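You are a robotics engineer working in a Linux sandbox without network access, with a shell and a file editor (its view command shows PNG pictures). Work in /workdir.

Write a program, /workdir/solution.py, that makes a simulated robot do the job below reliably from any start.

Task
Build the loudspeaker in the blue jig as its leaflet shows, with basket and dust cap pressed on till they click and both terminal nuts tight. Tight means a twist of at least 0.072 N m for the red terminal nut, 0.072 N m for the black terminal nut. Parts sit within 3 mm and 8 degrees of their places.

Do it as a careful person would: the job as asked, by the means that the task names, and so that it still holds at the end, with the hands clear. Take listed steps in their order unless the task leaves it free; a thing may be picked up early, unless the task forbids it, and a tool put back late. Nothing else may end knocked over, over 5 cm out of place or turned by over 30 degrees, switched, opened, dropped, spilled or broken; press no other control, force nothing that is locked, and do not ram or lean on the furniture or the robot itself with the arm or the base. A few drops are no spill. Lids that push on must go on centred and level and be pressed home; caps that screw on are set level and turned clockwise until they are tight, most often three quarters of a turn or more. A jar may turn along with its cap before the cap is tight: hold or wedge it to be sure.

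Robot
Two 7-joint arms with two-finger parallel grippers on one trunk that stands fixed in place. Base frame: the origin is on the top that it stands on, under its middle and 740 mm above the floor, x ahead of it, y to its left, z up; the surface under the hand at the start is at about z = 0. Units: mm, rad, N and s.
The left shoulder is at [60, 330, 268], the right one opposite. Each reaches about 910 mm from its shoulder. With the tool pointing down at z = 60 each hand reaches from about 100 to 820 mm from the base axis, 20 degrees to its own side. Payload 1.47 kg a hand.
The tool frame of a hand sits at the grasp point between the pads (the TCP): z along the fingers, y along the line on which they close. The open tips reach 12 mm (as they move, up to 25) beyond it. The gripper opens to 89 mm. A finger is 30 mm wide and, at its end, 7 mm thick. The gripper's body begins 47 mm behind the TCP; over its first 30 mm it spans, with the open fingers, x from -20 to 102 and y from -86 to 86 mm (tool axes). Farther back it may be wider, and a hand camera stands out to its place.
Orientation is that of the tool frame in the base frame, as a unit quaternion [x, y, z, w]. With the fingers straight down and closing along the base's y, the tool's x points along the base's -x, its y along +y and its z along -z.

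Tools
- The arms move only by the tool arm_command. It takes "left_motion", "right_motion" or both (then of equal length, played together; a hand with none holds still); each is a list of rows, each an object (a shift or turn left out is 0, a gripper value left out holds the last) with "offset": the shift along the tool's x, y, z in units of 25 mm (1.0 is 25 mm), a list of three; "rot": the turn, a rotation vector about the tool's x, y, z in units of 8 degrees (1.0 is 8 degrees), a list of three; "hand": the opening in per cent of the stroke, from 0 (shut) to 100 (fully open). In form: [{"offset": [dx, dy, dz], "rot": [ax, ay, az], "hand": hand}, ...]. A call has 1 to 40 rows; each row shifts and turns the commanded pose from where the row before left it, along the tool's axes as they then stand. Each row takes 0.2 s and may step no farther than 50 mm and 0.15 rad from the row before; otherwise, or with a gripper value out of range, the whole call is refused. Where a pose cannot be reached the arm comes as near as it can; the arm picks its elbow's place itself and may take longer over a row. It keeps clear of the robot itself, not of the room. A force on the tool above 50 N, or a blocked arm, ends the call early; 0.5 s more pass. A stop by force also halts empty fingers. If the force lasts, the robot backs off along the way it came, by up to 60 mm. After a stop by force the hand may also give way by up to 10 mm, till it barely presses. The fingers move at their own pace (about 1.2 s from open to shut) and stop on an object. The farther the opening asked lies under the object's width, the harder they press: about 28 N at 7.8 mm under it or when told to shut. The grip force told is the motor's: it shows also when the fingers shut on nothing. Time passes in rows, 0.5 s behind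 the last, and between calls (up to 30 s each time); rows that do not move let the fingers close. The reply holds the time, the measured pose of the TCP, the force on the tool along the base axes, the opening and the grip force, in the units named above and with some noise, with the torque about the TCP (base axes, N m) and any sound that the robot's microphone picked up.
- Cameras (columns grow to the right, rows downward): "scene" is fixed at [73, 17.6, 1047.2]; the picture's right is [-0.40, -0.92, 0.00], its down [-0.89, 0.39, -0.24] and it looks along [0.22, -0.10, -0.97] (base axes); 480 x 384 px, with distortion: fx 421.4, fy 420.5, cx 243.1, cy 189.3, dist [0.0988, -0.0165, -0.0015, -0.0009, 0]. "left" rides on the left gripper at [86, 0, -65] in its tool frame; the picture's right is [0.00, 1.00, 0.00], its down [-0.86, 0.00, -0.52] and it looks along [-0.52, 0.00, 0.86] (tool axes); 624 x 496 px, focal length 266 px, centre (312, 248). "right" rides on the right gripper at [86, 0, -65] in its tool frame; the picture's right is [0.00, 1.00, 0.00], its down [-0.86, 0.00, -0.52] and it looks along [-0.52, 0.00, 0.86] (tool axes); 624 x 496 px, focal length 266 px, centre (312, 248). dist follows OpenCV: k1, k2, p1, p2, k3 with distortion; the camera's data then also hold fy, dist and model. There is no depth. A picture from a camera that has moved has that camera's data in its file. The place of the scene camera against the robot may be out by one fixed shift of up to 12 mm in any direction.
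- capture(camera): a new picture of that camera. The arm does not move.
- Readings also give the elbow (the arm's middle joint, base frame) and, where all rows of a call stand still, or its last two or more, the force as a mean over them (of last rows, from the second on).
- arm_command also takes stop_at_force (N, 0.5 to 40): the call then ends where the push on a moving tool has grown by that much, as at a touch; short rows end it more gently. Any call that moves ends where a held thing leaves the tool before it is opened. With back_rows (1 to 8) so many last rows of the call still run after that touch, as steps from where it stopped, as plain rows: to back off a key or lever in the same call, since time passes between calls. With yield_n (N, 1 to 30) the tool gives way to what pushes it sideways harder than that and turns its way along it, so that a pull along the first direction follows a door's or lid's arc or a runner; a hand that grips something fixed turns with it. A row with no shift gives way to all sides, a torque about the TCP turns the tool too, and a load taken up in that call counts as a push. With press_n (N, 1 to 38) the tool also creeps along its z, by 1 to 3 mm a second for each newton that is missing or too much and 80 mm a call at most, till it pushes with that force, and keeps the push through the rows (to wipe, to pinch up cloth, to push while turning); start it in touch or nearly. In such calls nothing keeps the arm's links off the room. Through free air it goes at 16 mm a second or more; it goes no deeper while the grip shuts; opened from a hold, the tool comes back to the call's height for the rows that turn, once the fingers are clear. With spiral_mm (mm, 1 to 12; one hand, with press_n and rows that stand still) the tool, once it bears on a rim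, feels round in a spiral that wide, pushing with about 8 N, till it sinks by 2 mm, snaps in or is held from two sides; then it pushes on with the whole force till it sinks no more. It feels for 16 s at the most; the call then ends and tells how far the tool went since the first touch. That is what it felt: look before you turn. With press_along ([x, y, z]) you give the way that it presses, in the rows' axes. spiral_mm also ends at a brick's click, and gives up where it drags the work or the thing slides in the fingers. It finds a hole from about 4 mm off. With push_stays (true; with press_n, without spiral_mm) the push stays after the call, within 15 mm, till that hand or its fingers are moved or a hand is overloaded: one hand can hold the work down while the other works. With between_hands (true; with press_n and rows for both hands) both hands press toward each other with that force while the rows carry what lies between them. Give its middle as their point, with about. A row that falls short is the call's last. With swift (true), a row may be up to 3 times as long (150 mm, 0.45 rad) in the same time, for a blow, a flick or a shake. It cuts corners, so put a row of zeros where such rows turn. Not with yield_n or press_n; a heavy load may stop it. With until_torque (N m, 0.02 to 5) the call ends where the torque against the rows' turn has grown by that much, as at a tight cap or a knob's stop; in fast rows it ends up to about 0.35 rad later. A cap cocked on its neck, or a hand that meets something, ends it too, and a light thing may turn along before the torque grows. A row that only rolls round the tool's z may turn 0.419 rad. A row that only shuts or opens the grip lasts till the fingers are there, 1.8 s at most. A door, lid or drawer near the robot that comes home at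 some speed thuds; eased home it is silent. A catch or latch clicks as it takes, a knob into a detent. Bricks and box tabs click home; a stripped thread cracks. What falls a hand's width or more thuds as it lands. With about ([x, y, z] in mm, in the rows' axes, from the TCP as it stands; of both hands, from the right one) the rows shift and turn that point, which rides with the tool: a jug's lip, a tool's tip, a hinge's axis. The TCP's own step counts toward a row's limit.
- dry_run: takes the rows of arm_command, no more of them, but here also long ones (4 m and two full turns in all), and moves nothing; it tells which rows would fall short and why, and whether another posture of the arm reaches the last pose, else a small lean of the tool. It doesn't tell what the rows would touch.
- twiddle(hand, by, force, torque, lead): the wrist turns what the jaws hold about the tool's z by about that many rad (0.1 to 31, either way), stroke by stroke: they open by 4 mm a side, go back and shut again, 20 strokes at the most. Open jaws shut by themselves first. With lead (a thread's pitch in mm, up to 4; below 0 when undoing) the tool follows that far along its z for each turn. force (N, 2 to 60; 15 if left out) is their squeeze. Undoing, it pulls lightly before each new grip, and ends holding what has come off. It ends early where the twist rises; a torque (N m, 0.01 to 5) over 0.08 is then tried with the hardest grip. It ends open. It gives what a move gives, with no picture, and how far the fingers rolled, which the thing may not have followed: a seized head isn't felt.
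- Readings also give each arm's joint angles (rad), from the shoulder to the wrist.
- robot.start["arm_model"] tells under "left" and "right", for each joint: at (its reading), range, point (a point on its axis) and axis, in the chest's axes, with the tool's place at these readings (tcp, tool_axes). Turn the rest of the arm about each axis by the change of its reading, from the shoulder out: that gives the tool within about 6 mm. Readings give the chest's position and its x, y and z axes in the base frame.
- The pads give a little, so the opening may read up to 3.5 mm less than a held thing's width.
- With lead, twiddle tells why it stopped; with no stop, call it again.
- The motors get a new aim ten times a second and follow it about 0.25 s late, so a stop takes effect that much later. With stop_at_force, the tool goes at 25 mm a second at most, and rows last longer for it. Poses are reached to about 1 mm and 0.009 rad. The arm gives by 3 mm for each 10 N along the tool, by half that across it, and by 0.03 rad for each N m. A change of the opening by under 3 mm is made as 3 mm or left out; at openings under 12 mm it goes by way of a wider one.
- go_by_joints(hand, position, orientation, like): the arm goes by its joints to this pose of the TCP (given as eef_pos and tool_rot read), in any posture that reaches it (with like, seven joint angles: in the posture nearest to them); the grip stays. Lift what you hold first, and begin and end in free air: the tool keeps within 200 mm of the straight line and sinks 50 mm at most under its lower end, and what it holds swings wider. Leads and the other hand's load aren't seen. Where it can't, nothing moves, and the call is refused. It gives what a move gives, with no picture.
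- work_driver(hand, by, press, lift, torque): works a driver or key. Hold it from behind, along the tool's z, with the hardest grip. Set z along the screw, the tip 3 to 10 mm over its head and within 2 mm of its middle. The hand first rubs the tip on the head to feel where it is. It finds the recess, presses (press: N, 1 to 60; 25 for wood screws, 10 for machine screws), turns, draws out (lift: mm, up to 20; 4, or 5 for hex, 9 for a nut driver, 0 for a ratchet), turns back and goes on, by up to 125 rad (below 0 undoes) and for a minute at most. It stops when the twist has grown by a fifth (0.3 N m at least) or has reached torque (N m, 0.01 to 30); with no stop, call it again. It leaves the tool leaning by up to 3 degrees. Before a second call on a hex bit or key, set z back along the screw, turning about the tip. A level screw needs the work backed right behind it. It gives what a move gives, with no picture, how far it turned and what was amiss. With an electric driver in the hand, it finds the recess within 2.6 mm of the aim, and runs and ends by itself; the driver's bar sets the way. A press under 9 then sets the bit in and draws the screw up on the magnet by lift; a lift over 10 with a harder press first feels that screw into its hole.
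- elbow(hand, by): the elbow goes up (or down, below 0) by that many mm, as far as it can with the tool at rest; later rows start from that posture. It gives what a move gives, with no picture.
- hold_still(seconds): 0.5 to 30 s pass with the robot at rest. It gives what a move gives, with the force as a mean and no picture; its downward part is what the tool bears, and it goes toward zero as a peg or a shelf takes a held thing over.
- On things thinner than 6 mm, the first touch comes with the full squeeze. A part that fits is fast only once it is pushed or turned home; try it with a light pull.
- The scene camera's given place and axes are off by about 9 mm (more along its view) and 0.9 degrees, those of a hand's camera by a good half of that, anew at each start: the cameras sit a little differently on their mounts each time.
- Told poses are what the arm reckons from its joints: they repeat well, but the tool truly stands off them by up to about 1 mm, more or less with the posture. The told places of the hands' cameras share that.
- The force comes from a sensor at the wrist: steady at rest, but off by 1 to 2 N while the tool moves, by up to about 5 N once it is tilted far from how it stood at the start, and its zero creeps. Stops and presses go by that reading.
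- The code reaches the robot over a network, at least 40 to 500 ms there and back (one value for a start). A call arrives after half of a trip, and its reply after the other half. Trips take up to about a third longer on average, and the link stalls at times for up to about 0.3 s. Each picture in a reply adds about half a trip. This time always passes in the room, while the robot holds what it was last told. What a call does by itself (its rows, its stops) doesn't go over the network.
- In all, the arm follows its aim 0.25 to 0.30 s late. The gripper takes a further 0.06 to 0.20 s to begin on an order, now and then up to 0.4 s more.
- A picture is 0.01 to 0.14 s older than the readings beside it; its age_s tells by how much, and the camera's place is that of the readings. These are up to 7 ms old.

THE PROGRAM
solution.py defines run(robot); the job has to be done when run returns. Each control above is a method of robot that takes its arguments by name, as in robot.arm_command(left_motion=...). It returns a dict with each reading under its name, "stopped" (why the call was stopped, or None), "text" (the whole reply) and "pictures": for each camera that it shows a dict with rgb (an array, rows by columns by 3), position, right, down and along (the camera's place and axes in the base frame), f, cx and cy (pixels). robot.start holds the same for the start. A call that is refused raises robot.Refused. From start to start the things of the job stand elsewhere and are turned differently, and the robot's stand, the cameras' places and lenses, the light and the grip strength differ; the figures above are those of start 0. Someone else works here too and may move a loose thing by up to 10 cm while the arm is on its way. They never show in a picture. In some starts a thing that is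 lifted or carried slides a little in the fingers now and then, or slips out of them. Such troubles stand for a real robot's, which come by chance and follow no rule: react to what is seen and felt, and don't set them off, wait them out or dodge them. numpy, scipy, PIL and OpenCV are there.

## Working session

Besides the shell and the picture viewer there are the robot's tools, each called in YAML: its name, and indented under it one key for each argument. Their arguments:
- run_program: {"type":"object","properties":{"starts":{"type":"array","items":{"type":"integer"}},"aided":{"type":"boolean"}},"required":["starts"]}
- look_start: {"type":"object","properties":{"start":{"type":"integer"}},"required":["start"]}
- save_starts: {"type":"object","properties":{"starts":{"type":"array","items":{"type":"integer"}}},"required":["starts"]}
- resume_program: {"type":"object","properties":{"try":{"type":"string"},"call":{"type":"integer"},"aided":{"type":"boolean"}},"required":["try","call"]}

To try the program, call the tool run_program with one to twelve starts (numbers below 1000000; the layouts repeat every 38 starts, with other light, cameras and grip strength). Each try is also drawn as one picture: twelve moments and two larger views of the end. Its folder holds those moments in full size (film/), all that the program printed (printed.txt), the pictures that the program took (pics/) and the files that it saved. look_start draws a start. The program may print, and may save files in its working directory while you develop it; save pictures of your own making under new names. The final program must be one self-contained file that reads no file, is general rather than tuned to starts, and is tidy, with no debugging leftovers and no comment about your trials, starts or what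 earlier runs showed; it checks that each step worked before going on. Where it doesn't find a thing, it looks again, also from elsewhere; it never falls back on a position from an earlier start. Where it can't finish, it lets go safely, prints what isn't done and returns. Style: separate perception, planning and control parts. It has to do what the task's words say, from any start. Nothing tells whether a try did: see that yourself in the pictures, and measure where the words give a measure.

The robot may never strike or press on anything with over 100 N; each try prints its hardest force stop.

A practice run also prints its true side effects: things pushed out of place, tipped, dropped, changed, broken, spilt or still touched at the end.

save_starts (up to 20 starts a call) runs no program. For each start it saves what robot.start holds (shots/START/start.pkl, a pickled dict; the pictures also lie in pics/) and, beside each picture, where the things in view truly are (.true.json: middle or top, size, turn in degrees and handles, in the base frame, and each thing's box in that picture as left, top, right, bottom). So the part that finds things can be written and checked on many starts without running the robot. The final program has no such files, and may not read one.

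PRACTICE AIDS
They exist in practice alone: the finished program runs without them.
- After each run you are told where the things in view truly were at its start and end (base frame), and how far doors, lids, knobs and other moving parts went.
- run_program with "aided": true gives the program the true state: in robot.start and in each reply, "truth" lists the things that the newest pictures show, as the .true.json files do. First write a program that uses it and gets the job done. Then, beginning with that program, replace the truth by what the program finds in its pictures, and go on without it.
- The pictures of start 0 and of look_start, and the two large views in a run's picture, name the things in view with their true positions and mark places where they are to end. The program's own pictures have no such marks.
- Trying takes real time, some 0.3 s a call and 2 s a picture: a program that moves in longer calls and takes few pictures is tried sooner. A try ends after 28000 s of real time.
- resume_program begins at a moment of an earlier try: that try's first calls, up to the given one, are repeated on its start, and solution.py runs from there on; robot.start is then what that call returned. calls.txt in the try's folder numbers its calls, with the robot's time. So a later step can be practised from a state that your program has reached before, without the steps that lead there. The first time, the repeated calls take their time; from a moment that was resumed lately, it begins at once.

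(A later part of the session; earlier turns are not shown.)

```bash
cd /workdir && cat src/e_scene.py src/d_finding.py
```

```text
STOCK = [POLE_PLATE, COPPER_RING, MAGNET, TOP_PLATE, BASKET, *COLLARS.values(), *NUTS.values(), SPIDER, CONE,
         DUST_CAP, *[GASKET] * 4, CONE_STAND]
TALL = (CONE, BASKET, JIG)
GOOD_MATCH = 0.55


class Scene:
    """What is known of the room and of the things in it. The load is what the hand holds, in the tool frame."""

    TABLE_BACK, KIT_WIDTH = -50.0, 800.0

    def __init__(self):
        self.wall, self.jig, self.leaflet = -1500.0, None, None
        self.loose, self.built, self.load = [], [], None

    @property
    def front(self):
        """The x of the wall ahead, which the leaflet stands against."""
        return self.leaflet.place[0] + 205 if self.leaflet else 630.0

    def area(self, middle=None, reach=0.0):
        """Two corners of the table that the kit lies on, or of the part of it round a place."""
        corners = np.array([[self.TABLE_BACK, self.wall], [self.front, self.wall + self.KIT_WIDTH]])
        if middle is None:
            return corners
        return np.clip([middle[:2] - reach, middle[:2] + reach], corners[0], corners[1] + [0, 100])

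    def furniture(self, wary=True):
        """What the arm must keep off. Until the leaflet is found, being wary adds all places where it might stand."""
        blocks = [Box('wall', (-1000, -2000, -100), (2000, self.wall, 2000)),
                  Box('wall', (self.front, -2000, -100), (2000, 2000, 2000)), *LEFT_ARM_PARKED, *MAST]
        if self.leaflet:
            pose, half = self.leaflet.pose, 214
        elif wary:
            pose, half = shift(self.jig.place[0] + 130 if self.jig else 400), 1500
        else:
            return blocks
        return [*blocks, Box('paper', (-3, -half, -200), (328, half, 5), pose @ turn(y=-54))]

    def in_sight(self, sight, points):
        """Whether neither the fingers, nor the room, nor the robot's base hide some points."""
        seen = sight.shows(points, 2)
        for block in self.furniture(wary=False) + [RIGHT_COLUMN, RIGHT_FOOT]:
            seen[seen] = ~block.hides(sight.eye, points[seen], 0)
        return seen

    def things(self):
        return [thing for thing in [self.jig, *self.built, *self.loose] if thing]

    def around(self, thing):
        """The other things that may hide some of a thing."""
        return [other for other in self.things() if other is not thing
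                and apart(other.pose, thing.pose) < other.shape.radius + thing.shape.radius + 2 * other.shape.height]

    def overhanging(self, thing, floor):
        """The loose things that reach over a thing, above some height."""
        plan = cKDTree(thing.skin()[:, :2])
        return [other for other in self.loose if other is not thing and other.shape is not CONE_STAND
                and (plan.query(other.skin()[other.skin()[:, 2] > floor, :2])[0] < 4).any()]

    def missing(self):
        return list(Counter(STOCK) - Counter(thing.shape for thing in [*self.built, *self.loose, self.load] if thing))

    def forget_moved(self, views):
        """Forgets the loose things that some new views no longer show in their places. Tells if there are any."""
        count = len(self.loose)
        for thing in list(self.loose):
            others = self.around(thing)
            near = [view for view in best_views(thing, views, self, others, 2) if length(view.eye - thing.middle) < 360]
            if near and paint_match(thing, near, others) < 0.5 and examine(thing, near, self, others)[1] < 0.3:
                print('  forget', thing.shape, thing.place.round())  # DEV
                NOTE('forget', thing, near, others)  # DEV
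                self.loose.remove(thing)
        return len(self.loose) < count

    def discover(self, views, area):
        """Looks in some views for the things that are missing; first for those that may hide others."""
        for tall in (True, False):
            shapes = [shape for shape in self.missing() if (shape in TALL) == tall]
            if not shapes:
                continue
            chart = Chart(views, self, *area, [thing for thing in self.things() if thing.shape in (CONE, BASKET)])
            matches = []
            for shape in shapes:
                for thing in cone_candidates(chart, self) if shape is CONE else chart.candidates(shape, 5 + 5 * (shape is GASKET)):
                    hiders = [other for other in self.around(thing) if other.shape in TALL]
                    matches.append(examine(thing, views, self, hiders, 4, *leeway(shape)))
            for thing, match in sorted(matches, key=lambda pair: -pair[1]):
                known = self.built + self.loose
                if match > GOOD_MATCH and thing.shape in self.missing() and not any(map(thing.overlaps, known)):
                    self.loose.append(thing)
                    print('  found', thing.shape, thing.place.round(), round(tilt_of(thing.pose)), round(match, 2))  # DEV


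def leeway(shape):
    """By how much the height and the tilt of a loose thing may differ from what is expected."""
    return (4.0, 6.0) if shape is CONE else (0.5, 0.0)


# ======================================================================================
# Perception: finding things by their paints and outlines
# ======================================================================================

# For each paint: the least and the most that it is bluer, greener and brighter than the table.
PAINTS = {
    'table': ((-0.04, -0.03, -0.6), (0.04, 0.03, 0.3)),
    'wall': ((0.2, -0.1, -2.0), (0.45, 0.1, 2.0)),
    'paper': ((0.1, -0.05, -0.4), (0.2, 0.02, 0.8)),
    'black': ((0.08, -0.08, -3.0), (0.32, 0.02, -0.46)),
    'grey': ((0.09, -0.04, -0.55), (0.18, 0.02, 0.06)),
    'steel': ((0.17, -0.06, -0.35), (0.38, 0.02, 0.9)),
    'blue': ((0.46, -0.05, -0.6), (0.8, 0.06, 0.3)),
    'red': ((-2.0, -2.0, -1.2), (-0.35, -0.22, 0.2)),
    'copper': ((-1.4, -0.12, -1.3), (-0.25, 0.1, 0.2)),
    'amber': ((-2.0, 0.12, -1.2), (-0.55, 0.4, 0.2)),
    'brass': ((-0.5, 0.08, -0.6), (-0.05, 0.24, 0.7)),
    'wood': ((-0.5, -0.03, -0.6), (-0.2, 0.1, 0.2)),
}


def likeness(tints, paint):
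    low, high = np.float32(PAINTS[paint])
    beyond = (tints - np.clip(tints, low, high)) * np.float32([28, 28, 9])
    return np.exp(-np.einsum('...i,...i', beyond, beyond))


def paint_match(thing, views, others=()):
    """The share of a thing's surface that has the right paint in the views."""
    points, matches = thing.shape.skin[::len(thing.shape.skin) // 90 + 1], []
    for view in views:
        seen = points[unhidden(view, carry(thing.pose, points), others)]
        if len(seen):
            paints = thing.shape.trace(carry(inverse(thing.pose), view.eye), seen)[0]
            tints = sample(view.tints, view.project(carry(thing.pose, seen)))
            matches += [likeness(tints[paints == paint], paint) for paint in set(paints) - {''}]
    return float(np.concatenate(matches).mean()) if matches else 0.0


class Chart:
    """Some views, laid over each other as seen from above."""

    CELL, COARSE = 1.5, 4

    def __init__(self, views, scene, low, high, hiders):
        self.low, counts = np.array(low, float), np.ceil(np.subtract(high, low) / self.CELL / self.COARSE).astype(int)
        self.size = tuple(counts * self.COARSE)
        spots = np.insert(self.low + (grid(*map(range, counts)) + 0.4) * self.CELL * self.COARSE, 2, 7.0, axis=1)
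        self.views, self.weights = views, []
        for view in views:
            seen = scene.in_sight(view, spots)
            seen[seen] = unhidden(view, spots[seen], hiders)
            weight = seen * np.minimum(300 / length(spots - view.eye), 1) ** 4
            self.weights.append(cv2.resize(np.float32(weight).reshape(counts).T, self.size))

    def painted(self, paint, level):
        """How surely each cell, at some height, has a paint."""
        total = 0
        for view, weight in zip(self.views, self.weights):
            if weight.any():
                frame = (inverse(view.pose) @ shift(*self.low, level))[:3, [0, 1, 3]] * [self.CELL, self.CELL, 1]
                frame[:2] = frame[:2] * view.camera.focal + np.outer(view.camera.centre, frame[2])
                total += weight * cv2.warpPerspective(likeness(view.tints, paint), frame, self.size,
                                                      flags=cv2.WARP_INVERSE_MAP | cv2.INTER_LINEAR)
        return total / (sum(self.weights) + np.float32(0.05))

    def candidates(self, shape, count):
        """The upright poses at which the chart looks most like a shape."""
        steps = np.arange(-int(shape.radius / self.CELL) - 5, int(shape.radius / self.CELL) + 6) * self.CELL
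        paints, depths = (values.reshape(len(steps), -1).T for values in shape.trace(1e5 * UP, grid(steps, steps, [0])))
        level, layers = 1e5 - np.median(depths[paints != '']), []
        for paint in [paint for paint in set(shape.skin_paints) if (paints == paint).sum() > 0.1 * (paints != '').sum()]:
            inside = paints == paint
            around = ndimage.binary_dilation(inside, iterations=5) & ~inside
            layers.append((self.painted(paint, level), np.float32(inside / inside.sum() - around / around.sum())))
        yaws = [0] if shape.round else range(0, 360, 9)
        spins = [cv2.getRotationMatrix2D((len(steps) // 2,) * 2, -yaw, 1) for yaw in yaws]
        scores = np.array([np.mean([cv2.filter2D(layer, -1, cv2.warpAffine(pattern, spin, pattern.shape),
                                                 borderType=cv2.BORDER_CONSTANT)
                                    for layer, pattern in layers], 0) for spin in spins])
        return [Thing(shape, flat(*place, 0, yaws[scores[:, row, column].argmax()]))
                for place, row, column in self.peaks(scores.max(0), 0.15)[:count]]

    def peaks(self, scores, least):
        cells = np.argwhere((scores >= ndimage.maximum_filter(scores, 15)) & (scores > least))
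        return [(self.low + self.CELL * cell[::-1], *cell) for cell in sorted(cells, key=lambda cell: -scores[tuple(cell)])]


def best_views(thing, views, scene, others, count):
    """The nearest views that show a fair part of a thing."""
    points = thing.skin()[::len(thing.shape.skin) // 16]
    views = sorted(views, key=lambda view: length(view.eye - thing.middle))
    shown = (view for view in views if scene.in_sight(view, points).mean() > 0.6
             and unhidden(view, points, others).mean() > 0.5)
    return list(itertools.islice(shown, count))


def paint_search(thing, paint, inside, outside, views, spread):
    """Shifts and turns a thing until the views show a paint at its inside points, and not at its outside points."""
    points = carry(thing.pose, np.vstack([inside, outside])) - thing.middle
    signs = np.repeat([1.0, -1.0], [len(inside), len(outside)])
    layers = []
    for view in views:
        pixels = grid(*(range(2, size, 4) for size in view.tints.shape[:2]))[:, ::-1]
        seen = np.float32(view.shows(view.eye + 400 * view.rays(pixels), 3)).reshape(-1, view.tints.shape[1] // 4)
        layers.append((likeness(view.tints, paint) - 0.5) * cv2.resize(seen, view.tints.shape[1::-1]))
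    random, mean, scatter = np.random.default_rng(0), np.zeros(6), np.diag(np.square(spread, dtype=float))
    for _ in range(14):
        steps = random.multivariate_normal(mean, scatter, 300)
        turns = Rotation.from_rotvec(steps[:, 3:], degrees=True).as_matrix()
        moved = thing.middle + steps[:, None, :3] + points @ np.swapaxes(turns, 1, 2)
        scores = sum(sample(layer, view.project(moved)) @ signs for layer, view in zip(layers, views))
        best = steps[np.argsort(-scores)[:30]]
        mean, scatter = best.mean(0), 0.3 * scatter + 0.8 * np.cov(best.T)
    return Thing(thing.shape, shift(*thing.middle + mean[:3]) @ turn(*mean[3:]) @ shift(*-thing.middle) @ thing.pose)


def examine(thing, views, scene, others, span=4.0, rise=0.5, tilt=0.0):
    """Fits a thing to the best of some views, and tells how well it matches them, from 0 to 1."""
    views = best_views(thing, views, scene, others, 5)
    if tilt:
        thing, span = refine(thing, views, others, span, rise, tilt, (10, 7, 5, 4, 3))[0], 0
    thing, support = refine(thing, views, others, span, rise, tilt)
    return thing, support * min(1.0, paint_match(thing, views, others) / 0.55)


def cone_candidates(chart, scene):
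    """The cone is top-heavy, so it may stand or lie tipped."""
    inside, outside = (np.vstack([radius * toward(np.arange(0.0, 360, 15)) + 45 * UP for radius in radii])
                       for radii in ((35, 46, 53), (59, 66)))
    blots = cv2.GaussianBlur(chart.painted('black', 38), (0, 0), 18, borderType=cv2.BORDER_CONSTANT)
    for place, _, _ in chart.peaks(blots, 0.15)[:3]:
        cone = Thing(CONE, flat(*place, 3))
        views = best_views(cone, chart.views, scene, (), 8)
        if views:
            yield paint_search(cone, 'black', inside, outside, views, (15, 15, 0.5, 30, 30, 0))


def find_jig(views, scene, area):
    """The jig, or None. The camera's mount is not known well yet, so each view is matched by itself."""
    guesses = [thing for view in views for thing in Chart([view], scene, *area, []).candidates(JIG, 1)]
    guesses += [Thing(JIG, thing.pose @ flat(-48, 0, 0, 180)) for thing in guesses]
    fits = max(([examine(guess, [view], scene, (), 14) for view in views] for guess in guesses),
               key=lambda fits: sum(match for _, match in fits), default=[])
    return max(fits, key=lambda fit: fit[1])[0] if sum(match for _, match in fits) > 1.3 else None


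def find_leaflet(jig, views, scene):
    """The leaflet stands propped up behind the jig."""
    leaflet = Thing(LEAFLET, shift(jig.place[0] + 160, jig.place[1]))
    sheet = grid(range(-45, 260, 18), range(-279, 280, 18), [0])
    depths = np.minimum(sheet[:, 0], 210 - np.abs(sheet[:, 1]))
    inside, outside = (carry(turn(y=-54), sheet[chosen]) for chosen in ((depths > 0) & (depths < 45), depths < 0))
    outside[:, 2] = np.maximum(outside[:, 2], 0)
    facing = [view for view in views if (view.eye - leaflet.place) @ turn(y=-54)[:3, 2] > 120]
    facing = sorted(facing, key=lambda view: -view.shows(inside).sum())[:6]
    leaflet = paint_search(leaflet, 'paper', inside, outside[::2], facing, (40, 60, 0, 0, 0, 4))
    return refine(leaflet, facing, span=5)


def find_wall(chart):
    """Where the wall meets the table on the right. It runs parallel to the robot's x."""
    seen = sum(chart.weights) > 0.02
    votes = np.sign(np.sum(seen * (chart.painted('wall', 0) - chart.painted('table', 0)), 1))
    return chart.low[1] + chart.CELL * np.cumsum(votes + 1e-3).argmax()
```

```bash
cd /workdir && cat src/a_geometry.py src/b_models.py
```

```text
"""Builds the loudspeaker in the blue jig, in the order of its leaflet.

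The file has five parts: geometry, models of the things, perception, planning and control.
Lengths are in mm, forces in N, and angles in degrees except for joints. A pose is a 4 x 4 matrix.
"""
import itertools
import re
from collections import Counter
from dataclasses import dataclass, field

import cv2
import numpy as np
from scipy import ndimage
from scipy.optimize import least_squares
from scipy.sparse.csgraph import dijkstra
from scipy.spatial import cKDTree
from scipy.spatial.transform import Rotation

# ======================================================================================
# Geometry
# ======================================================================================

UP = np.array([0.0, 0.0, 1.0])


def shift(x=0.0, y=0.0, z=0.0):
    pose = np.eye(4)
    pose[:3, 3] = x, y, z
    return pose


def turn(x=0.0, y=0.0, z=0.0):
    """The pose that turns by a rotation vector."""
    pose = np.eye(4)
    pose[:3, :3] = cv2.Rodrigues(np.radians([x, y, z]).astype(float))[0]
    return pose


def flat(x, y, z=0.0, yaw=0.0):
    return shift(x, y, z) @ turn(z=yaw)


def inverse(pose):
    result = np.eye(4)
    result[:3, :3] = pose[:3, :3].T
    result[:3, 3] = -pose[:3, :3].T @ pose[:3, 3]
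    return result


def carry(pose, points):
    """Takes points from a pose's own frame to the frame that the pose is given in."""
    return np.asarray(points, float) @ pose[:3, :3].T + pose[:3, 3]


def nudged(pose, step):
    """Shifts a pose by step[:3] and turns it about its own origin by step[3:], in the outer axes."""
    result = turn(*step[3:]) @ pose
    result[:3, 3] = pose[:3, 3] + step[:3]
    return result


def step_between(start, end):
    """The step that nudges one pose into another."""
    rotation = Rotation.from_matrix(end[:3, :3] @ start[:3, :3].T).as_rotvec(degrees=True)
    return np.r_[end[:3, 3] - start[:3, 3], rotation]


def length(vectors):
    return np.linalg.norm(vectors, axis=-1)


def unit(vectors):
    return vectors / np.maximum(length(vectors), 1e-9)[..., None]


def wrap(degrees):
    return (degrees + 180.0) % 360.0 - 180.0


def heading(vector):
    return float(np.degrees(np.arctan2(vector[1], vector[0])))


def toward(degrees):
    """Level unit vectors with these headings."""
    angle = np.radians(degrees)
    return np.stack([np.cos(angle), np.sin(angle), np.zeros_like(angle)], -1)


def yaw_of(pose):
    return heading(pose[:3, 0])


def tilt_of(pose):
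    return float(np.degrees(np.arccos(np.clip(pose[2, 2], -1, 1))))


def apart(first, second):
    """The level distance between two poses."""
    return float(length(first[:2, 3] - second[:2, 3]))


def spaced(start, end, spacing):
    """The middles of equal pieces, none longer than the spacing, of a line or an interval."""
    start, end = np.asarray(start, float), np.asarray(end, float)
    count = max(1, int(np.ceil(np.linalg.norm(end - start) / spacing)))
    return start + np.multiply.outer((np.arange(count) + 0.5) / count, end - start)


def grid(*axes):
    """All combinations of the values along some axes, as rows."""
    return np.stack(np.meshgrid(*axes, indexing='ij'), -1).reshape(-1, len(axes)).astype(float)


# ======================================================================================
# Models of the things
# ======================================================================================


def line_edge(start, end, spacing):
    """Points along a straight edge, each with the edge's direction, as rows of six."""
    points = spaced(start, end, spacing)
    return np.c_[points, np.tile(unit(np.subtract(end, start)), (len(points), 1))]


class Lathe:
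    """A solid of revolution about an upright axis. Its profile of (r, z) runs anticlockwise."""

    CELL = 0.1

    def __init__(self, paint, profile, at=(0.0, 0.0), arc=180.0):
        self.paint, self.arc, self.at = paint, arc, np.array([*at, 0.0])
        self.profile = np.array(profile, float)
        self.sides = list(zip(self.profile, np.roll(self.profile, -1, 0)))
        cells = np.round(self.profile / self.CELL).astype(np.int32) + [0, 1]
        section = np.zeros(cells.max(0)[::-1] + 2, np.uint8)
        self.section = cv2.erode(cv2.fillPoly(section, [cells], 1), None).astype(bool)

    def contains(self, points):
        x, y, z = np.moveaxis(points - self.at, -1, 0)
        rows = np.clip(z / self.CELL + 1.5, 0, self.section.shape[0] - 1).astype(int)
        columns = np.minimum(np.sqrt(x * x + y * y) / self.CELL + 0.5, self.section.shape[1] - 1)
        inside = self.section[rows, columns.astype(int)]
        return inside if self.arc >= 180 else inside & (np.abs(y) < x * np.tan(np.radians(self.arc)))

    def point(self, corner, angle):
        return self.at + corner[0] * toward(angle) + corner[1] * UP

    def circle(self, corner, spacing):
        angles = spaced(-self.arc, self.arc, np.degrees(spacing / corner[0]))
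        return np.c_[self.point(corner, angles), toward(angles + 90)]

    def edges(self, eye, spacing):
        """Its creases, and the lines where its curved sides turn away from the eye."""
        found = [self.circle(corner, spacing) for corner in self.profile if corner[0] > 0]
        eye = eye - self.at
        for start, end in self.sides:
            out, up = end - start
            angles = [-self.arc, self.arc] if self.arc < 180 else []
            if abs(up) > 1 and start[0] + end[0] > 0:
                cosine = (start[0] + (eye[2] - start[1]) * out / up) / max(length(eye[:2]), 1e-6)
                if abs(cosine) < 1:
                    angles += [wrap(heading(eye) + side * np.degrees(np.arccos(cosine))) for side in (1, -1)]
            found += [line_edge(self.point(start, angle), self.point(end, angle), spacing)
                      for angle in angles if abs(angle) <= self.arc]
        return np.vstack(found)

    def skin(self, spacing):
        return np.vstack([self.circle(corner, spacing)[:, :3] for start, end in self.sides
                          for corner in [start, *spaced(start, end, spacing)] if corner[0] > 0])


class Box:
    """A cuboid between two corners, which are given in the frame of a pose."""

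    def __init__(self, paint, low, high, pose=np.eye(4)):
        self.paint = paint
        self.half = np.abs(np.subtract(high, low)) / 2
        self.pose = pose @ shift(*np.add(low, high) / 2)

    def contains(self, points):
        return (np.abs(carry(inverse(self.pose), points)) < self.half - 0.05).all(-1)

    def distance(self, points):
        beyond = np.abs(carry(inverse(self.pose), points)) - self.half
        return length(np.maximum(beyond, 0)) + np.minimum(beyond.max(-1), 0)

    def hides(self, eye, points, margin):
        eye, points = carry(inverse(self.pose), eye), carry(inverse(self.pose), points)
        faces = np.array([-self.half - margin, self.half + margin])[:, None]
        crossings = (faces - eye) / (points - eye + 1e-9)
        enters, leaves = crossings.min(0).max(-1), crossings.max(0).min(-1)
        return np.maximum(enters, 0) < np.minimum(leaves, 1)

    def edges(self, eye, spacing):
        corners = [np.array(signs) for signs in itertools.product((-1, 1), repeat=3)]
        return np.vstack([line_edge(*carry(self.pose, [a * self.half, b * self.half]), spacing)
                          for a, b in itertools.combinations(corners, 2) if (a != b).sum() == 1])

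    def skin(self, spacing):
        axes = [np.linspace(-1, 1, int(2 * half / spacing) + 2) for half in self.half]
        grid = np.stack(np.meshgrid(*axes), -1).reshape(-1, 3)
        return carry(self.pose, grid[np.abs(grid).max(1) == 1] * self.half)


class Post:
    """An upright cylinder that stands on the table."""

    def __init__(self, at, radius, height):
        self.at, self.radius, self.height = np.array(at, float), radius, height

    def distance(self, points):
        return np.maximum(length(points[..., :2] - self.at) - self.radius, points[..., 2] - self.height)

    def hides(self, eye, points, margin):
        rays = points - eye
        nearest = rays[:, :2] @ (self.at - eye[:2]) / (length(rays[:, :2]) ** 2 + 1e-9)
        under_top = (self.height - eye[2]) / np.minimum(rays[:, 2], -1e-9)
        return self.distance(eye + rays * np.clip(np.maximum(nearest, under_top), 0, 1)[:, None]) < margin


class Shape:
    """The union of some solids. It stands on z = 0."""

    def __init__(self, name, solids, round_=True):
        self.name, self.solids, self.round = name, solids, round_
        rough = np.vstack([solid.skin(8.0) for solid in solids])
        self.radius, self.height = length(rough[:, :2]).max(), rough[:, 2].max()
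        self.spacing = max(0.8, self.radius / 22)
        skins = [solid.skin(1.5 * self.spacing) for solid in solids]
        self.skin = np.vstack(skins)
        self.skin_paints = np.repeat([solid.paint for solid in solids], [len(skin) for skin in skins])
        self.bounds = np.array([self.skin.min(0) - 0.5, self.skin.max(0) + 0.5])

    def __repr__(self):
        return self.name

    def trace(self, eye, points):
        """For rays from the eye through the points: the paint first met ('' for none), and how far off."""
        rays = unit(points - eye)
        crossings = (self.bounds[:, None] - eye) / (rays + 1e-9)
        enters, leaves = crossings.min(0).max(-1), crossings.max(0).min(-1)
        depths = np.linspace(enters, leaves, int(np.clip((leaves - enters).max() / 0.4, 8, 110)), axis=1)
        samples = eye + rays[:, None] * depths[..., None]
        paints, nearest = np.full(len(points), '', self.skin_paints.dtype), np.full(len(points), np.inf)
        for solid in self.solids:
            depth = np.where(solid.contains(samples), depths, np.inf).min(1)
            paints[depth < nearest] = solid.paint
            nearest = np.minimum(nearest, depth)
        return paints, nearest

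    def visible_edges(self, eye):
        """Edge points that the eye sees, their directions, and whether the paint changes across them."""
        edges = np.vstack([solid.edges(eye, self.spacing) for solid in self.solids])
        points, along = edges[:, :3], edges[:, 3:]
        across = 0.45 * unit(np.cross(along, points - eye))
        (left, left_depth), (right, right_depth) = (self.trace(eye, points + side * across) for side in (1, -1))
        depth = length(points - eye)
        seen = (np.maximum(left_depth, right_depth) > depth - 0.6) & (np.minimum(left_depth, right_depth) > depth - 6)
        return points[seen], along[seen], (left != right)[seen]


def tube(paint, inner, outer, bottom, top, **where):
    return Lathe(paint, [(inner, bottom), (outer, bottom), (outer, top), (inner, top)], **where)


def pin(radius, bottom, top, point, at):
    """A steel pin with a pointed end."""
    profile = [(0, bottom), (radius, bottom), (radius, top - point), (1.5, top), (0, top)]
    return Lathe('steel', profile, at)


def collar(paint):
    return Shape(f'{paint} collar', [tube(paint, 3.0, 7.5, 0, 8)])


def nut(paint):
    profile = [(2.5, 0), (7.5, 0), (7.5, 2), (10.25, 2), (10.25, 12), (2.5, 12)]
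    return Shape(f'{paint} nut', [Lathe(paint, profile)])


STUDS = {'red': (-78.0, 18.0), 'black': (-78.0, -18.0)}
GASKET_RADIUS = 55.9

POLE_PLATE = Shape('pole plate', [Lathe('steel', [
    (0, 0), (28, 0), (28, 5), (15.5, 5), (15.5, 6.7), (14.3, 8), (9, 8), (9, 21), (8, 22), (0, 22)])])
COPPER_RING = Shape('copper ring', [Lathe('copper', [
    (10.3, 0), (13, 0), (13, 5.7), (10.3, 5.7), (9.6, 5), (9.6, 0.7)])])
MAGNET = Shape('ring magnet', [tube('black', 16.1, 28.9, 0, 12)])
TOP_PLATE = Shape('top plate', [Lathe('brass', [
    (11.8, 0), (15, 0), (15, 2), (27, 2), (27, 7), (14.4, 7), (14.4, 11), (12.4, 11), (11.8, 10.4)])])
BASKET = Shape('basket', [
    Lathe('steel', [(15, 0), (32.5, 0), (32.5, 14), (31, 14), (29.6, 12.8), (29.6, 12), (23.3, 12), (23.3, 3),
                    (15, 3)]),
    Lathe('steel', [(48, 36), (64, 36), (64, 43), (62, 43), (61, 42), (61, 40.5), (56.5, 40.5), (56.5, 39),
                    (48.5, 39)]),
    Box('wood', (-90, -29.5, 35.5), (-62, 29.5, 38.7)),
    *(pin(2.4, 38.7, 57.3, 1.5, at) for at in STUDS.values())], round_=False)
COLLARS = {paint: collar(paint) for paint in STUDS}
NUTS = {paint: nut(paint) for paint in STUDS}
SPIDER = Shape('spider', [Lathe('amber', [(11.5, 0), (28.8, 0), (28.8, 1.6), (14, 2), (14, 7.8), (11.5, 7.8)])])
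CONE = Shape('cone', [
    Lathe('black', [(10.4, 24.5), (44, 44), (56, 44), (56, 45.3), (50.5, 45.3), (48.5, 48), (45.5, 48),
                    (43, 45.3), (10.4, 26.5)]),
    tube('copper', 9.8, 11, 0, 42.5)])
DUST_CAP = Shape('dust cap', [Lathe('black', [
    (0, 0), (14.9, 0), (14.9, 6), (12.6, 9.6), (9, 12.2), (4.6, 13.6), (0, 14)])])
GASKET = Shape('gasket segment', [tube('grey', 51.3, 60.5, 0, 9, at=(-GASKET_RADIUS, 0), arc=40)], round_=False)
JIG = Shape('jig', [
    Box('blue', (-93.4, -51.4, 0), (45.7, 51.4, 6)), tube('blue', 29.3, 33.7, 6, 9),
    *(pin(4.5, 6, 76, 5, (-77, side * 35.3)) for side in (1, -1))], round_=False)
CONE_STAND = Shape('cone stand', [Box('wood', (-35, -35, 0), (35, 35, 8)), tube('wood', 0, 8.5, 8, 24)], round_=False)
LEAFLET = Shape('leaflet', [Box('paper', (0, -210, -2), (326, 210, 0), shift(z=1.5) @ turn(y=-54))], round_=False)


@dataclass(eq=False)
class Thing:
    shape: Shape
    pose: np.ndarray

    @property
    def place(self):
        return self.pose[:3, 3]

    @property
    def middle(self):
        return carry(self.pose, UP * self.shape.height / 2)

    def skin(self):
        return carry(self.pose, self.shape.skin)

    def contains(self, points):
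        points = carry(inverse(self.pose), points)
        return np.any([solid.contains(points) for solid in self.shape.solids], 0)

    def overlaps(self, other):
        near = apart(self.pose, other.pose) < self.shape.radius + other.shape.radius
        return near and max(self.contains(other.skin()).mean(), other.contains(self.skin()).mean()) > 0.12


RIGHT_FOOT, RIGHT_COLUMN = Post((60, -330), 64, 14), Post((60, -330), 49, 320)
LEFT_ARM_PARKED = [Post((60, 330), 64, 600), Box('white', (-60, 190, 470), (520, 560, 750)),
                   Box('white', (370, 380, 380), (600, 600, 750))]
MAST = [Post((0, 0), 50, 50), Post((0, 0), 40, 95), Box('black', (-90, -28, 90), (85, 28, 130)),
        Box('black', (-32, -22, 0), (22, 22, 900), shift(-24, 0, 117) @ turn(y=-7))]
SELF_MARGIN = 5.0
FULL_OPENING = 88.9
CAMERA_MOUNT = shift(86, 0, -65) @ turn(y=-31.15) @ turn(z=90)


def tool_pose(place, yaw, pitch=0.0):
    """Fingers down, with the camera on the side that the yaw points to. Pitch lowers that side."""
    return shift(*place) @ turn(z=yaw) @ turn(y=pitch) @ turn(x=180)


def tip_reach(opening):
    """How far the fingertips stand beyond the TCP. They swing on links of 55 mm."""
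    return np.sqrt(55.0 ** 2 - (opening / 2 - 9) ** 2) - 29.9


def finger_boxes(opening):
    """Pad, rib, pivot and knuckle of each finger, in the tool frame."""
    tips = [turn(z=side) @ shift(0, opening / 2, tip_reach(opening)) for side in (0, 180)]
    corners = [((-15.5, 0, -38), (15.5, 7, 0)), ((-10, 7, -38), (10, 13, -6)),
               ((-14, 0, -55), (14, 24, -35)), ((-9, 10, -85), (9, 55 - opening / 7, -50))]
    return [Box('black', low, high, tip) for low, high in corners for tip in tips]


def hand_boxes(opening):
    """The fingers, the gripper's body and the camera, in the tool frame."""
    return finger_boxes(opening) + [Box('white', (-34, -54, -150), (34, 54, -47)),
                                    Box('black', (-58, -18, -125), (-30, 18, -80)),
                                    Box('black', (-14, -14, -30), (14, 14, 0), CAMERA_MOUNT)]
```

```bash
cd /workdir && cat src/c_vision.py src/f_planning.py
```

```text
# ======================================================================================
# Perception: pictures, and models fitted to their edges
# ======================================================================================


class Camera:
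    """A hand camera: its lens, its pose in the tool frame, and the hue that it gives the table."""

    def __init__(self, picture):
        self.focal, self.centre = picture['f'], np.array([picture['cx'], picture['cy']]) - 0.5
        self.mount, self.table_hue = CAMERA_MOUNT, None


def sample(image, pixels):
    pixels = np.asarray(pixels, np.float32)
    values = cv2.remap(image, pixels.reshape(len(pixels), -1, 2), None, cv2.INTER_LINEAR,
                       borderMode=cv2.BORDER_REPLICATE)
    return values.reshape(pixels.shape[:-1] + image.shape[2:])


def edge_field(image, floor):
    """The direction of the edge at each pixel as a doubled angle, with a length from 0 (flat) to 1 (sharp)."""
    right, down = (cv2.Scharr(image, cv2.CV_32F, *order, scale=1 / 32) for order in ((1, 0), (0, 1)))
    xx, yy, xy = (right * right).sum(2), (down * down).sum(2), (right * down).sum(2)
    return np.dstack([xx - yy, 2 * xy]) / (xx + yy + np.float32(floor ** 2))[..., None]


def tints_of(tones):
    """How blue, how green and how bright each pixel is, on logarithmic scales."""
    return 2 * np.log(tones) @ np.float32([[-1, -0.5, 1 / 3], [0, 1, 1 / 3], [1, -0.5, 1 / 3]])


def local_mean(image, mask, radius, default, least):
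    """The mean of the masked pixels round each pixel. Where there are hardly any, it goes over to a default."""
    total, share = (cv2.GaussianBlur(np.float32(part), (0, 0), radius) for part in (image * mask[..., None], mask))
    return np.float32((total + least * default) / (share[..., None] + least))


def doubled(directions):
    x, y = np.moveaxis(directions, -1, 0)
    return np.stack([x * x - y * y, 2 * x * y], -1)


class Sight:
    """What the hand camera has before it at some pose of the tool."""

    def __init__(self, tool, camera, opening):
        self.tool, self.camera, self.fingers = tool, camera, finger_boxes(opening)

    @property
    def pose(self):
        return self.tool @ self.camera.mount

    @property
    def eye(self):
        return self.pose[:3, 3]

    def project(self, points):
        local = carry(inverse(self.pose), points)
        return local[..., :2] / np.maximum(local[..., 2:], 1e-3) * self.camera.focal + self.camera.centre

    def rays(self, pixels):
        slopes = (np.asarray(pixels, float) - self.camera.centre) / self.camera.focal
        return unit(np.insert(slopes, 2, 1.0, axis=-1) @ self.pose[:3, :3].T)

    def frames(self, points):
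        return (np.abs(self.project(points) - self.camera.centre) < self.camera.centre - 4).all(-1)

    def shows(self, points, margin=0.8):
        """Whether points lie within the picture and not behind the fingers."""
        seen, local = self.frames(points), carry(inverse(self.tool), points)
        for box in self.fingers:
            seen[seen] = ~box.hides(self.camera.mount[:3, 3], local[seen], margin)
        return seen


class View(Sight):
    """A picture of the hand camera."""

    def __init__(self, picture, camera, opening):
        told = shift(*picture['position'])
        told[:3, :3] = Rotation.from_matrix(np.c_[picture['right'], picture['down'], picture['along']]).as_matrix()
        super().__init__(told @ inverse(CAMERA_MOUNT), camera, opening)
        self.rgb = np.ascontiguousarray(picture['rgb'], np.uint8)
        self.tones = cv2.GaussianBlur(np.sqrt(self.rgb + np.float32(10)), (0, 0), 0.6)
        self.grain = float(np.median(length(np.diff(self.tones[::4], axis=1)))) + 0.015
        self.edges = edge_field(self.tones, 2.5 * self.grain)
        self.tints = self.against_table(tints_of(self.tones))

    def against_table(self, tints):
        """Takes the table's hue and its brightness nearby off the tints, and with them the light's cast."""
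        if self.camera.table_hue is None:
            spots = grid(range(130, 440, 6), range(-460, 0, 6), [0])
            hues = sample(tints, self.project(spots[self.shows(spots, 4)]))[:, :2]
            self.camera.table_hue = np.median(hues[hues[:, 0] < np.percentile(hues[:, 0], 20) + 0.05], 0)
        tints[..., :2] -= self.camera.table_hue
        small = cv2.resize(tints, None, fx=1 / 8, fy=1 / 8, interpolation=cv2.INTER_AREA)
        blue, green, bright = cv2.split(small)
        wide = local_mean(small, np.hypot(blue, green) < 0.07, 15, UP * bright.mean(), 1e-3)
        shade = np.clip(wide[..., 2] - bright, 0, None)
        table = (np.hypot(blue - 0.16 * shade, green) < 0.06) & (shade < 0.66)
        return tints - cv2.resize(local_mean(small, table, 3, wide, 0.1), tints.shape[1::-1])


def unhidden(view, points, others):
    """Whether a view shows these points, with some other things about."""
    seen = view.shows(points)
    for other in others:
        rays = unit(points - view.eye)
        passing = length(np.cross(rays, other.middle - view.eye)) < other.shape.radius + other.shape.height / 2
        doubtful = np.flatnonzero(seen & passing)
        if len(doubtful):
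            back = inverse(other.pose)
            depth = other.shape.trace(carry(back, view.eye), carry(back, points[doubtful]))[1]
            seen[doubtful] = depth > length(points[doubtful] - view.eye) - 2
    return seen


class Outline:
    """The edges of a thing that one view should show, and where the picture has them."""

    CREASE_WEIGHT = 0.25

    def __init__(self, view, points, along, weights, share=1.0):
        self.view, self.points, self.along, self.weights, self.share = view, points, along, weights, share
        self.targets = self.normals = self.found = None

    @classmethod
    def of(cls, thing, view, others=()):
        points, along, bold = thing.shape.visible_edges(carry(inverse(thing.pose), view.eye))
        seen = unhidden(view, carry(thing.pose, points), others)
        weights = np.where(bold, 1.0, cls.CREASE_WEIGHT)
        return cls(view, points[seen], along[seen], weights[seen], (seen & bold).sum() / max(bold.sum(), 1))

    def drawn(self, pose):
        """The pixels of the edge points, and the edges' normals there."""
        pixels = self.view.project(carry(pose, self.points))
        along = unit(self.view.project(carry(pose, self.points + 0.1 * self.along)) - pixels)
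        return pixels, along[:, ::-1] * [-1, 1]

    def agreement(self, pose, shifts):
        """For each shift of the pose, how well each edge point lies along an edge of the picture."""
        pixels = self.view.project(carry(pose, self.points) + shifts[:, None])
        return (sample(self.view.edges, pixels) * doubled(self.drawn(pose)[1])).sum(-1)

    def snap(self, pose, reach):
        """Finds, for each edge point, the picture's edge within so many pixels across it."""
        pixels, self.normals = self.drawn(pose)
        steps = np.arange(-reach - 1, reach + 1.1, 0.5)
        tones = sample(self.view.tones, pixels[:, None] + self.normals[:, None] * steps[:, None])
        slopes, steps = length(tones[:, 2:] - tones[:, :-2]), steps[2:-2]
        before, here, after = slopes[:, :-2], slopes[:, 1:-1], slopes[:, 2:]
        peaks = (here >= before) & (here > after) & (here > 2.2 * self.view.grain)
        rows, best = np.arange(len(pixels)), (peaks * np.sqrt(here) * np.exp(-(steps / reach) ** 2)).argmax(1)
        before, here, after = before[rows, best], here[rows, best], after[rows, best]
        offsets = steps[best] + 0.25 * (after - before) / np.maximum(2 * here - before - after, 1e-6)
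        self.found = peaks[rows, best]
        self.targets = pixels + self.normals * (offsets * self.found)[:, None]

    def misses(self, pose):
        return ((self.view.project(carry(pose, self.points)) - self.targets) * self.normals).sum(1)

    def support(self, pose):
        """The share of the bold edges that the picture bears out."""
        self.snap(pose, 1.5)
        met = self.found & (np.abs(self.misses(pose)) < 1.2) & (self.agreement(pose, np.zeros((1, 3)))[0] > 0.2)
        return float(met[self.weights == 1].mean())


def outlines_of(thing, views, others=(), least=0.2):
    views = [view for view in views if view.frames(thing.skin()[::7]).mean() > least]
    return [outline for outline in (Outline.of(thing, view, others) for view in views) if outline.share > least]


def settle(outlines, poses_for, slack, reaches):
    """Finds the values for which poses_for(values) puts the outlines on the pictures' edges.

    Slack tells how far each value is expected to lie from zero; with none it is held there.
    """
    slack = np.asarray(slack, float)
    values, free = np.zeros(len(slack)), np.flatnonzero(slack)

    def misses(trial):
        return np.concatenate([outline.misses(pose) for outline, pose in zip(outlines, poses_for(trial))])

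    for reach in reaches:
        for outline, pose in zip(outlines, poses_for(values)):
            outline.snap(pose, reach)
        trust = np.concatenate([o.weights * o.found * min(1.0, 80 / o.weights.sum()) for o in outlines])
        base = misses(values)
        slopes = np.stack([(misses(values + 0.01 * np.eye(len(slack))[i]) - base) / 0.01 for i in free], 1)
        step = np.zeros(len(free))
        for _ in range(5):
            weighted = slopes.T * (trust / (1 + ((base + slopes @ step) / (0.3 * reach)) ** 2))
            step = -np.linalg.solve(weighted @ slopes + np.diag(slack[free] ** -2),
                                    weighted @ base + values[free] / slack[free] ** 2)
        values[free] += step
    return values


def search(outlines, pose, span, pitch, turns=(0,)):
    """The level shift, within a span, and the turn at which the outlines agree best with the pictures."""
    steps = np.arange(-span, span + pitch / 2, pitch)
    shifts = np.array([(x, y, 0) for x in steps for y in steps])
    poses = [nudged(pose, [0, 0, 0, 0, 0, angle]) for angle in turns]
    scores = np.array([sum(o.agreement(turned, shifts) @ o.weights for o in outlines) for turned in poses])
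    best_turn, best_shift = np.unravel_index(scores.argmax(), scores.shape)
    return shift(*shifts[best_shift]) @ poses[best_turn]


def refine(thing, views, others=(), span=0.0, rise=0.5, tilt=0.0, reaches=(3, 2, 1.5, 1.5)):
    """Fits a thing to some views. Gives the fitted thing and the share of its outline that they bear out.

    Span is how far to search sideways; rise and tilt are how much its height and its tilt may be out.
    """
    outlines = outlines_of(thing, views, others)
    if outlines and span:
        turns = [0] if thing.shape.round else np.degrees(np.linspace(-1, 1, 5) * min(span, 4) / thing.shape.radius)
        thing = Thing(thing.shape, search(outlines, thing.pose, span, max(1.0, span / 7), turns))
        outlines = outlines_of(thing, views, others) if span > 4 else outlines
    if not outlines:
        return thing, 0.0
    slack = [3, 3, rise, tilt, tilt, 0 if thing.shape.round else 4]
    step = settle(outlines, lambda values: [nudged(thing.pose, values)] * len(outlines), slack, reaches)
    pose = nudged(thing.pose, step)
    support = np.average([o.support(pose) for o in outlines], weights=[o.share for o in outlines])
    return Thing(thing.shape, pose), float(support)


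def calibrate(camera, things, views, reaches):
    """Finds where the camera sits on the hand, and where some things stand, so that all the views agree."""
    pairs = [(index, outline) for index, thing in enumerate(things) for outline in outlines_of(thing, views, least=0.5)]
    mount, poses = camera.mount, [thing.pose for thing in things]

    def poses_for(values):
        camera.mount = nudged(mount, values[:6])
        for thing, pose, step in zip(things, poses, values[6:].reshape(-1, 6)):
            thing.pose = nudged(pose, step)
        return [things[index].pose for index, _ in pairs]

    slack = [5, 5, 5, 1, 1, 1] + [value for thing in things for value in (5, 5, 0.3, 0, 0, 3 * (not thing.shape.round))]
    poses_for(settle([outline for _, outline in pairs], poses_for, slack, reaches))


# ======================================================================================
# Planning: postures and routes that keep clear
# ======================================================================================

SAFE_HEIGHT = 88.0
JOINT_COSTS = np.array([1, 2, 1, 1, 1, 1, 0.25])


class Chain:
    """The kinematics of one arm. A posture is a row of seven joint angles."""

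    # Balls that cover the right arm, with all joints at zero: link, x, y, z from the shoulder, radius.
    BALLS = np.array([(0, 0, 0, 0, 55), (1, 0, 75, 0, 58), (1, 0, 80, 55, 52), (1, 0, 65, 115, 52),
                      (1, 0, 5, 160, 55), (2, 10, 0, 230, 52), (2, 52, 15, 293, 60), (3, 52, -68, 293, 62),
                      (3, 25, -85, 345, 48), (3, -5, -75, 400, 50), (3, -25, -10, 440, 55), (4, -25, 0, 510, 48),
                      (4, -25, -50, 570, 48), (4, -25, -50, 635, 52), (5, -25, 0, 635, 52),
                      (5, -101, 0, 640, 54), (5, -101, 0, 700, 44)], float)

    def __init__(self, start, side):
        model, chest = start['arm_model'][side], np.array(start['chest position'])
        self.axes, self.points = unit(np.array(model['axis'])), model['point'] + chest
        self.read_at = np.array(model['at'])
        self.low, self.high = np.array(model['range']).T + [[0.03], [-0.03]]
        self.twists = np.zeros((7, 4, 4))
        self.twists[:, :3, :3] = np.cross(np.eye(3), self.axes[:, None])
        self.twists[:, :3, 3] = np.cross(self.points, self.axes)
        self.tool = shift(*model['tcp'] + chest)
        self.tool[:3, :3] = Rotation.from_matrix(np.transpose(model['tool_axes'])).as_matrix()
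        self.shoulder = self.points[0]
        self.ball_links, self.ball_radii = self.BALLS[:, 0].astype(int), self.BALLS[:, 4]
        at_zero = self.links(np.zeros((1, 7)))[0]
        self.ball_centres = np.array([carry(inverse(at_zero[link]), self.shoulder + ball[1:4])
                                      for link, ball in zip(self.ball_links, self.BALLS)])

    def links(self, postures):
        """For each posture, how each link has moved from where the arm's model was read."""
        angles = (postures - self.read_at)[..., None, None]
        links = np.eye(4) + np.sin(angles) * self.twists + (1 - np.cos(angles)) * (self.twists @ self.twists)
        for joint in range(1, 7):
            links[:, joint] = links[:, joint - 1] @ links[:, joint]
        return links

    def tools(self, postures):
        return self.links(postures)[:, 6] @ self.tool

    def balls(self, postures):
        links = self.links(postures)[:, self.ball_links]
        return np.einsum('nbij,bj->nbi', links[..., :3, :3], self.ball_centres) + links[..., :3, 3]

    def postures(self, poses, swivel=0.0):
        """The posture for each pose of the tool, with the elbow leaning left by an angle; and which are reached."""
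        x, y = (poses[:, :2, 3] - 250 * poses[:, :2, 2] - self.shoulder[:2]).T
        postures = np.tile([0.0, 0.0, 0.0, 2.0, 0.0, 1.0, 0.0], (len(poses), 1))
        postures[:, 0] = np.arctan2(y, x) * self.axes[0, 2]
        rolled = np.swapaxes(self.tools(postures), 1, 2)[:, :3, :3] @ poses[:, :3, :3]
        postures[:, 6] = np.arctan2(rolled[:, 1, 0], rolled[:, 0, 0]) * self.axes[0, 2]
        for lean in np.radians([0] * 8 + [swivel] * 18):
            links = self.links(postures)
            tools, turns = links[:, 6] @ self.tool, links[..., :3, :3]
            axes, points = (np.einsum('njab,jb->nja', turns, vectors) for vectors in (self.axes, self.points))
            errors = np.c_[(poses - tools)[:, :3, 3] / 300,
                           Rotation.from_matrix(poses[:, :3, :3] @ np.swapaxes(tools[:, :3, :3], 1, 2)).as_rotvec(),
                           -np.sin(lean) - axes[:, 3, 2]]
            levers = tools[:, None, :3, 3] - points - links[..., :3, 3]
            leaning = np.cross(axes, axes[:, 3:4])[..., 2:] * (np.arange(7) < 3)[:, None]
            slopes = np.concatenate([np.cross(axes, levers) / 300, axes, leaning], -1)
            steps = np.linalg.solve(slopes @ np.swapaxes(slopes, 1, 2) + 1e-3 * np.eye(7), slopes @ errors[..., None])
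            postures += steps[..., 0] / np.maximum(np.abs(steps).max(1) / 0.3, 1)
        postures = np.radians(wrap(np.degrees(postures)))
        return postures, (np.abs(errors) < 3e-3).all(1) & ((postures > self.low) & (postures < self.high)).all(1)


class Hand:
    """The room that the hand takes up at some opening, with what it holds (a thing in the tool frame)."""

    def __init__(self, opening, load=None):
        self.opening, self.boxes = opening, hand_boxes(opening)
        self.bulk = np.vstack([box.skin(100.0) for box in self.boxes[4:]])
        self.skin = np.vstack([box.skin(16.0) for box in self.boxes])
        if load:
            self.boxes.append(Box('', *load.shape.bounds, load.pose))
            self.skin = np.vstack([self.skin, load.skin()[::9]])

    def lowest(self, pose):
        return carry(pose, self.skin)[:, 2].min()


class Planner:
    """Tells how clear of the scene the arm is, and finds its routes."""

    SWIVELS = (0, 15, 30, 45, 60, -20)
    LINK_MARGIN = 10.0
    TRAVEL_MARGIN = 18.0
    LONGEST_SWING = 0.9

    def __init__(self, chain, scene):
        self.chain, self.scene = chain, scene

    def link_clearance(self, postures):
        """For each posture, by how much the arm's links keep their distance from the room and from each other."""
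        balls, radii, links = self.chain.balls(postures), self.chain.ball_radii, self.chain.ball_links
        outer = [(block.distance(balls) - radii).min(1) - self.LINK_MARGIN for block in self.scene.furniture()]
        wrist, upper = links >= 4, links <= 1
        inner = length(balls[:, wrist, None] - balls[:, None, upper]) - 0.9 * np.add.outer(radii[wrist], radii[upper])
        touching = (inner < 0).any((1, 2)) | (RIGHT_COLUMN.distance(balls[:, wrist]) < radii[wrist]).any(1)
        return np.where(touching, -1.0, np.min(outer, 0))

    def postures(self, paths):
        """For each short path of tool poses: its postures, with the elbow as upright as is safe; and if there are any."""
        paths = np.asarray(paths)
        chosen, gaps = np.zeros(paths.shape[:2] + (7,)), np.zeros(len(paths))
        for swivel in self.SWIVELS:
            open_ = np.flatnonzero(gaps < 20)
            if len(open_):
                postures, reached = self.chain.postures(paths[open_].reshape(-1, 4, 4), swivel)
                gap = (self.link_clearance(postures) * reached).reshape(len(open_), -1).min(1)
                better = gap > gaps[open_]
                chosen[open_[better]], gaps[open_[better]] = postures.reshape(len(open_), -1, 7)[better], gap[better]
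        return chosen, gaps > 0

    def room_clearance(self, postures, hand):
        """For each posture, the hand's distance to the room and to the robot itself."""
        tools, upper = self.chain.tools(postures), self.chain.ball_links == 1
        skin, bulk = (points @ np.swapaxes(tools[:, :3, :3], 1, 2) + tools[:, None, :3, 3]
                      for points in (hand.skin, hand.bulk))
        gaps = [bulk[..., 2], RIGHT_FOOT.distance(skin), RIGHT_COLUMN.distance(skin) - SELF_MARGIN,
                (length(bulk[:, :, None] - self.chain.balls(postures)[:, None, upper]) - 50).min(2),
                *(block.distance(skin) for block in self.scene.furniture())]
        return np.min([gap.min(1) for gap in gaps], 0)

    def thing_clearance(self, tools, hand, ignored=()):
        """The least distance of the hand, in any of some poses, to the things on the table."""
        least = 100.0
        for thing in self.scene.things():
            for tool in tools if thing not in ignored else ():
                back, size = inverse(tool), np.hypot(thing.shape.radius, thing.shape.height / 2)
                middle = carry(back, thing.middle)
                if length(middle) < size + 200:
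                    boxes = [box for box in hand.boxes if box.distance(middle) - size < min(least, 25)]
                    skin = carry(back @ thing.pose, thing.shape.skin) if boxes else None
                    least = min([least] + [box.distance(skin).min() for box in boxes])
        return least

    def clearance(self, postures, hand, ignored=()):
        return min(self.room_clearance(postures, hand).min(),
                   self.thing_clearance(self.chain.tools(postures), hand, ignored))

    def route(self, start, goal, hand):
        """The postures to pass on a clear way from one posture to another, or None."""
        stops = [start, goal]
        for end in self.chain.tools(np.array(stops)):
            inward = (self.chain.shoulder + [290, 70, 0] - end[:3, 3]) * [1, 1, 0]
            postures, found = self.postures([[shift(*share * inward + rise * UP) @ end]
                                             for share in (0, 0.3, 1) for rise in (35, 90, 170)])
            stops += list(postures[found, 0])
        stops = np.array(stops)
        margins = np.full(len(stops), self.TRAVEL_MARGIN)
        margins[:2] = np.minimum(margins[:2], [self.clearance(stops[[end]], hand) - 1.5 for end in (0, 1)])
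        slack = min(self.link_clearance(stops[:1])[0] - 3, -2)
        places = self.chain.tools(stops)[:, :3, 3]
        costs = length(places[:, None] - places) + 60 * length(stops[:, None] - stops) + 80
        passed = set()
        while True:
            before, path = dijkstra(costs, indices=0, return_predecessors=True)[1], [1]
            if before[1] < 0:
                return None
            while path[0] != 0:
                path.insert(0, before[path[0]])
            legs = list(zip(path, path[1:]))
            for a, b in [leg for leg in legs if leg not in passed]:
                swept = np.linspace(stops[a], stops[b], int(costs[a, b] / 14))
                if self.link_clearance(swept).min() < slack or self.clearance(swept, hand) < margins[[a, b]].min():
                    costs[a, b] = 0
                    break
                passed.add((a, b))
            else:
                return [posture for a, b in legs for posture in self.swings(stops[a], stops[b])]

    def swings(self, start, end):
        return np.linspace(start, end, int(np.abs(end - start)[:6].max() / self.LONGEST_SWING) + 2)[1:]


def survey_poses(planner, camera, area, views, count, start):
    """Poses from which the camera adds most to what some views show of an area, in a handy order."""
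    scene, (low, high) = planner.scene, area
    spots = grid(spaced(low[0], high[0], 25), spaced(low[1], high[1], 25), [5])
    places = grid(spaced(max(low[0] - 90, 40), high[0] + 60, 90), spaced(low[1] - 60, high[1] - 40, 90), [190, 300])
    poses = np.array([tool_pose(place, yaw) for place in places for yaw in range(15, 360, 60)])
    postures, found = planner.postures(poses[:, None])
    found[found] = planner.room_clearance(postures[found, 0], Hand(FULL_OPENING)) > 25
    poses, postures = poses[found], postures[found, 0]

    def rays_from(sight):
        """The lines of sight to the spots, and how well each spot is seen."""
        nearness = np.clip(2.6 - length(spots - sight.eye) / 240, 0, 1)
        return unit(spots - sight.eye), scene.in_sight(sight, spots) * nearness

    rays, quality = map(np.array, zip(*[rays_from(Sight(pose, camera, FULL_OPENING)) for pose in poses]))
    wanted, sights, chosen = np.ones(len(spots)), list(views), []
    for _ in range(count):
        for known_rays, known in map(rays_from, sights):
            wanted *= 1 - 0.7 * known
            quality *= 1 - known * np.clip(0.95 - length(rays - known_rays) / 0.5, 0, 1)
        chosen.append((quality @ wanted).argmax())
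        sights = [Sight(poses[chosen[-1]], camera, FULL_OPENING)]
    while chosen:
        nearest = chosen.pop(length((postures[chosen] - start) * JOINT_COSTS).argmin())
        start = postures[nearest]
        yield poses[nearest]


def viewpoints(planner, camera, thing, hand, eyes, start):
    """Yields poses for a close look at a thing, from another side than some eyes have."""
    poses = []
    for yaw, pitch, distance in grid(range(0, 360, 30), (0, -20, 20), (175, 215, 290)):
        pose = tool_pose((0, 0, 0), yaw, pitch)
        poses.append(shift(*thing.middle - carry(pose @ camera.mount, distance * unit(np.array([0, -0.1, 1])))) @ pose)
    poses = np.array(poses)
    postures, found = planner.postures(poses[:, None])
    lines = (poses @ camera.mount)[:, :3, 3] - thing.middle
    costs = length(lines) / 60 + length((postures[:, 0] - start) * JOINT_COSTS) + 4 * length(poses[:, :2, 2])
    for eye in eyes:
        costs += 12 * np.maximum(0.7 - length(unit(lines) - unit(eye - thing.middle)), 0)
    points, others = thing.skin()[::len(thing.shape.skin) // 16], planner.scene.around(thing)
    for index in [index for index in np.argsort(costs) if found[index]]:
        sight = Sight(poses[index], camera, hand.opening)
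        if (hand.lowest(poses[index]) > SAFE_HEIGHT - 10 and planner.scene.in_sight(sight, points).mean() > 0.7
                and (thing not in planner.scene.loose or unhidden(sight, points, others).mean() > 0.6)
                and planner.clearance(postures[index], hand) > 12):
            yield poses[index]
```

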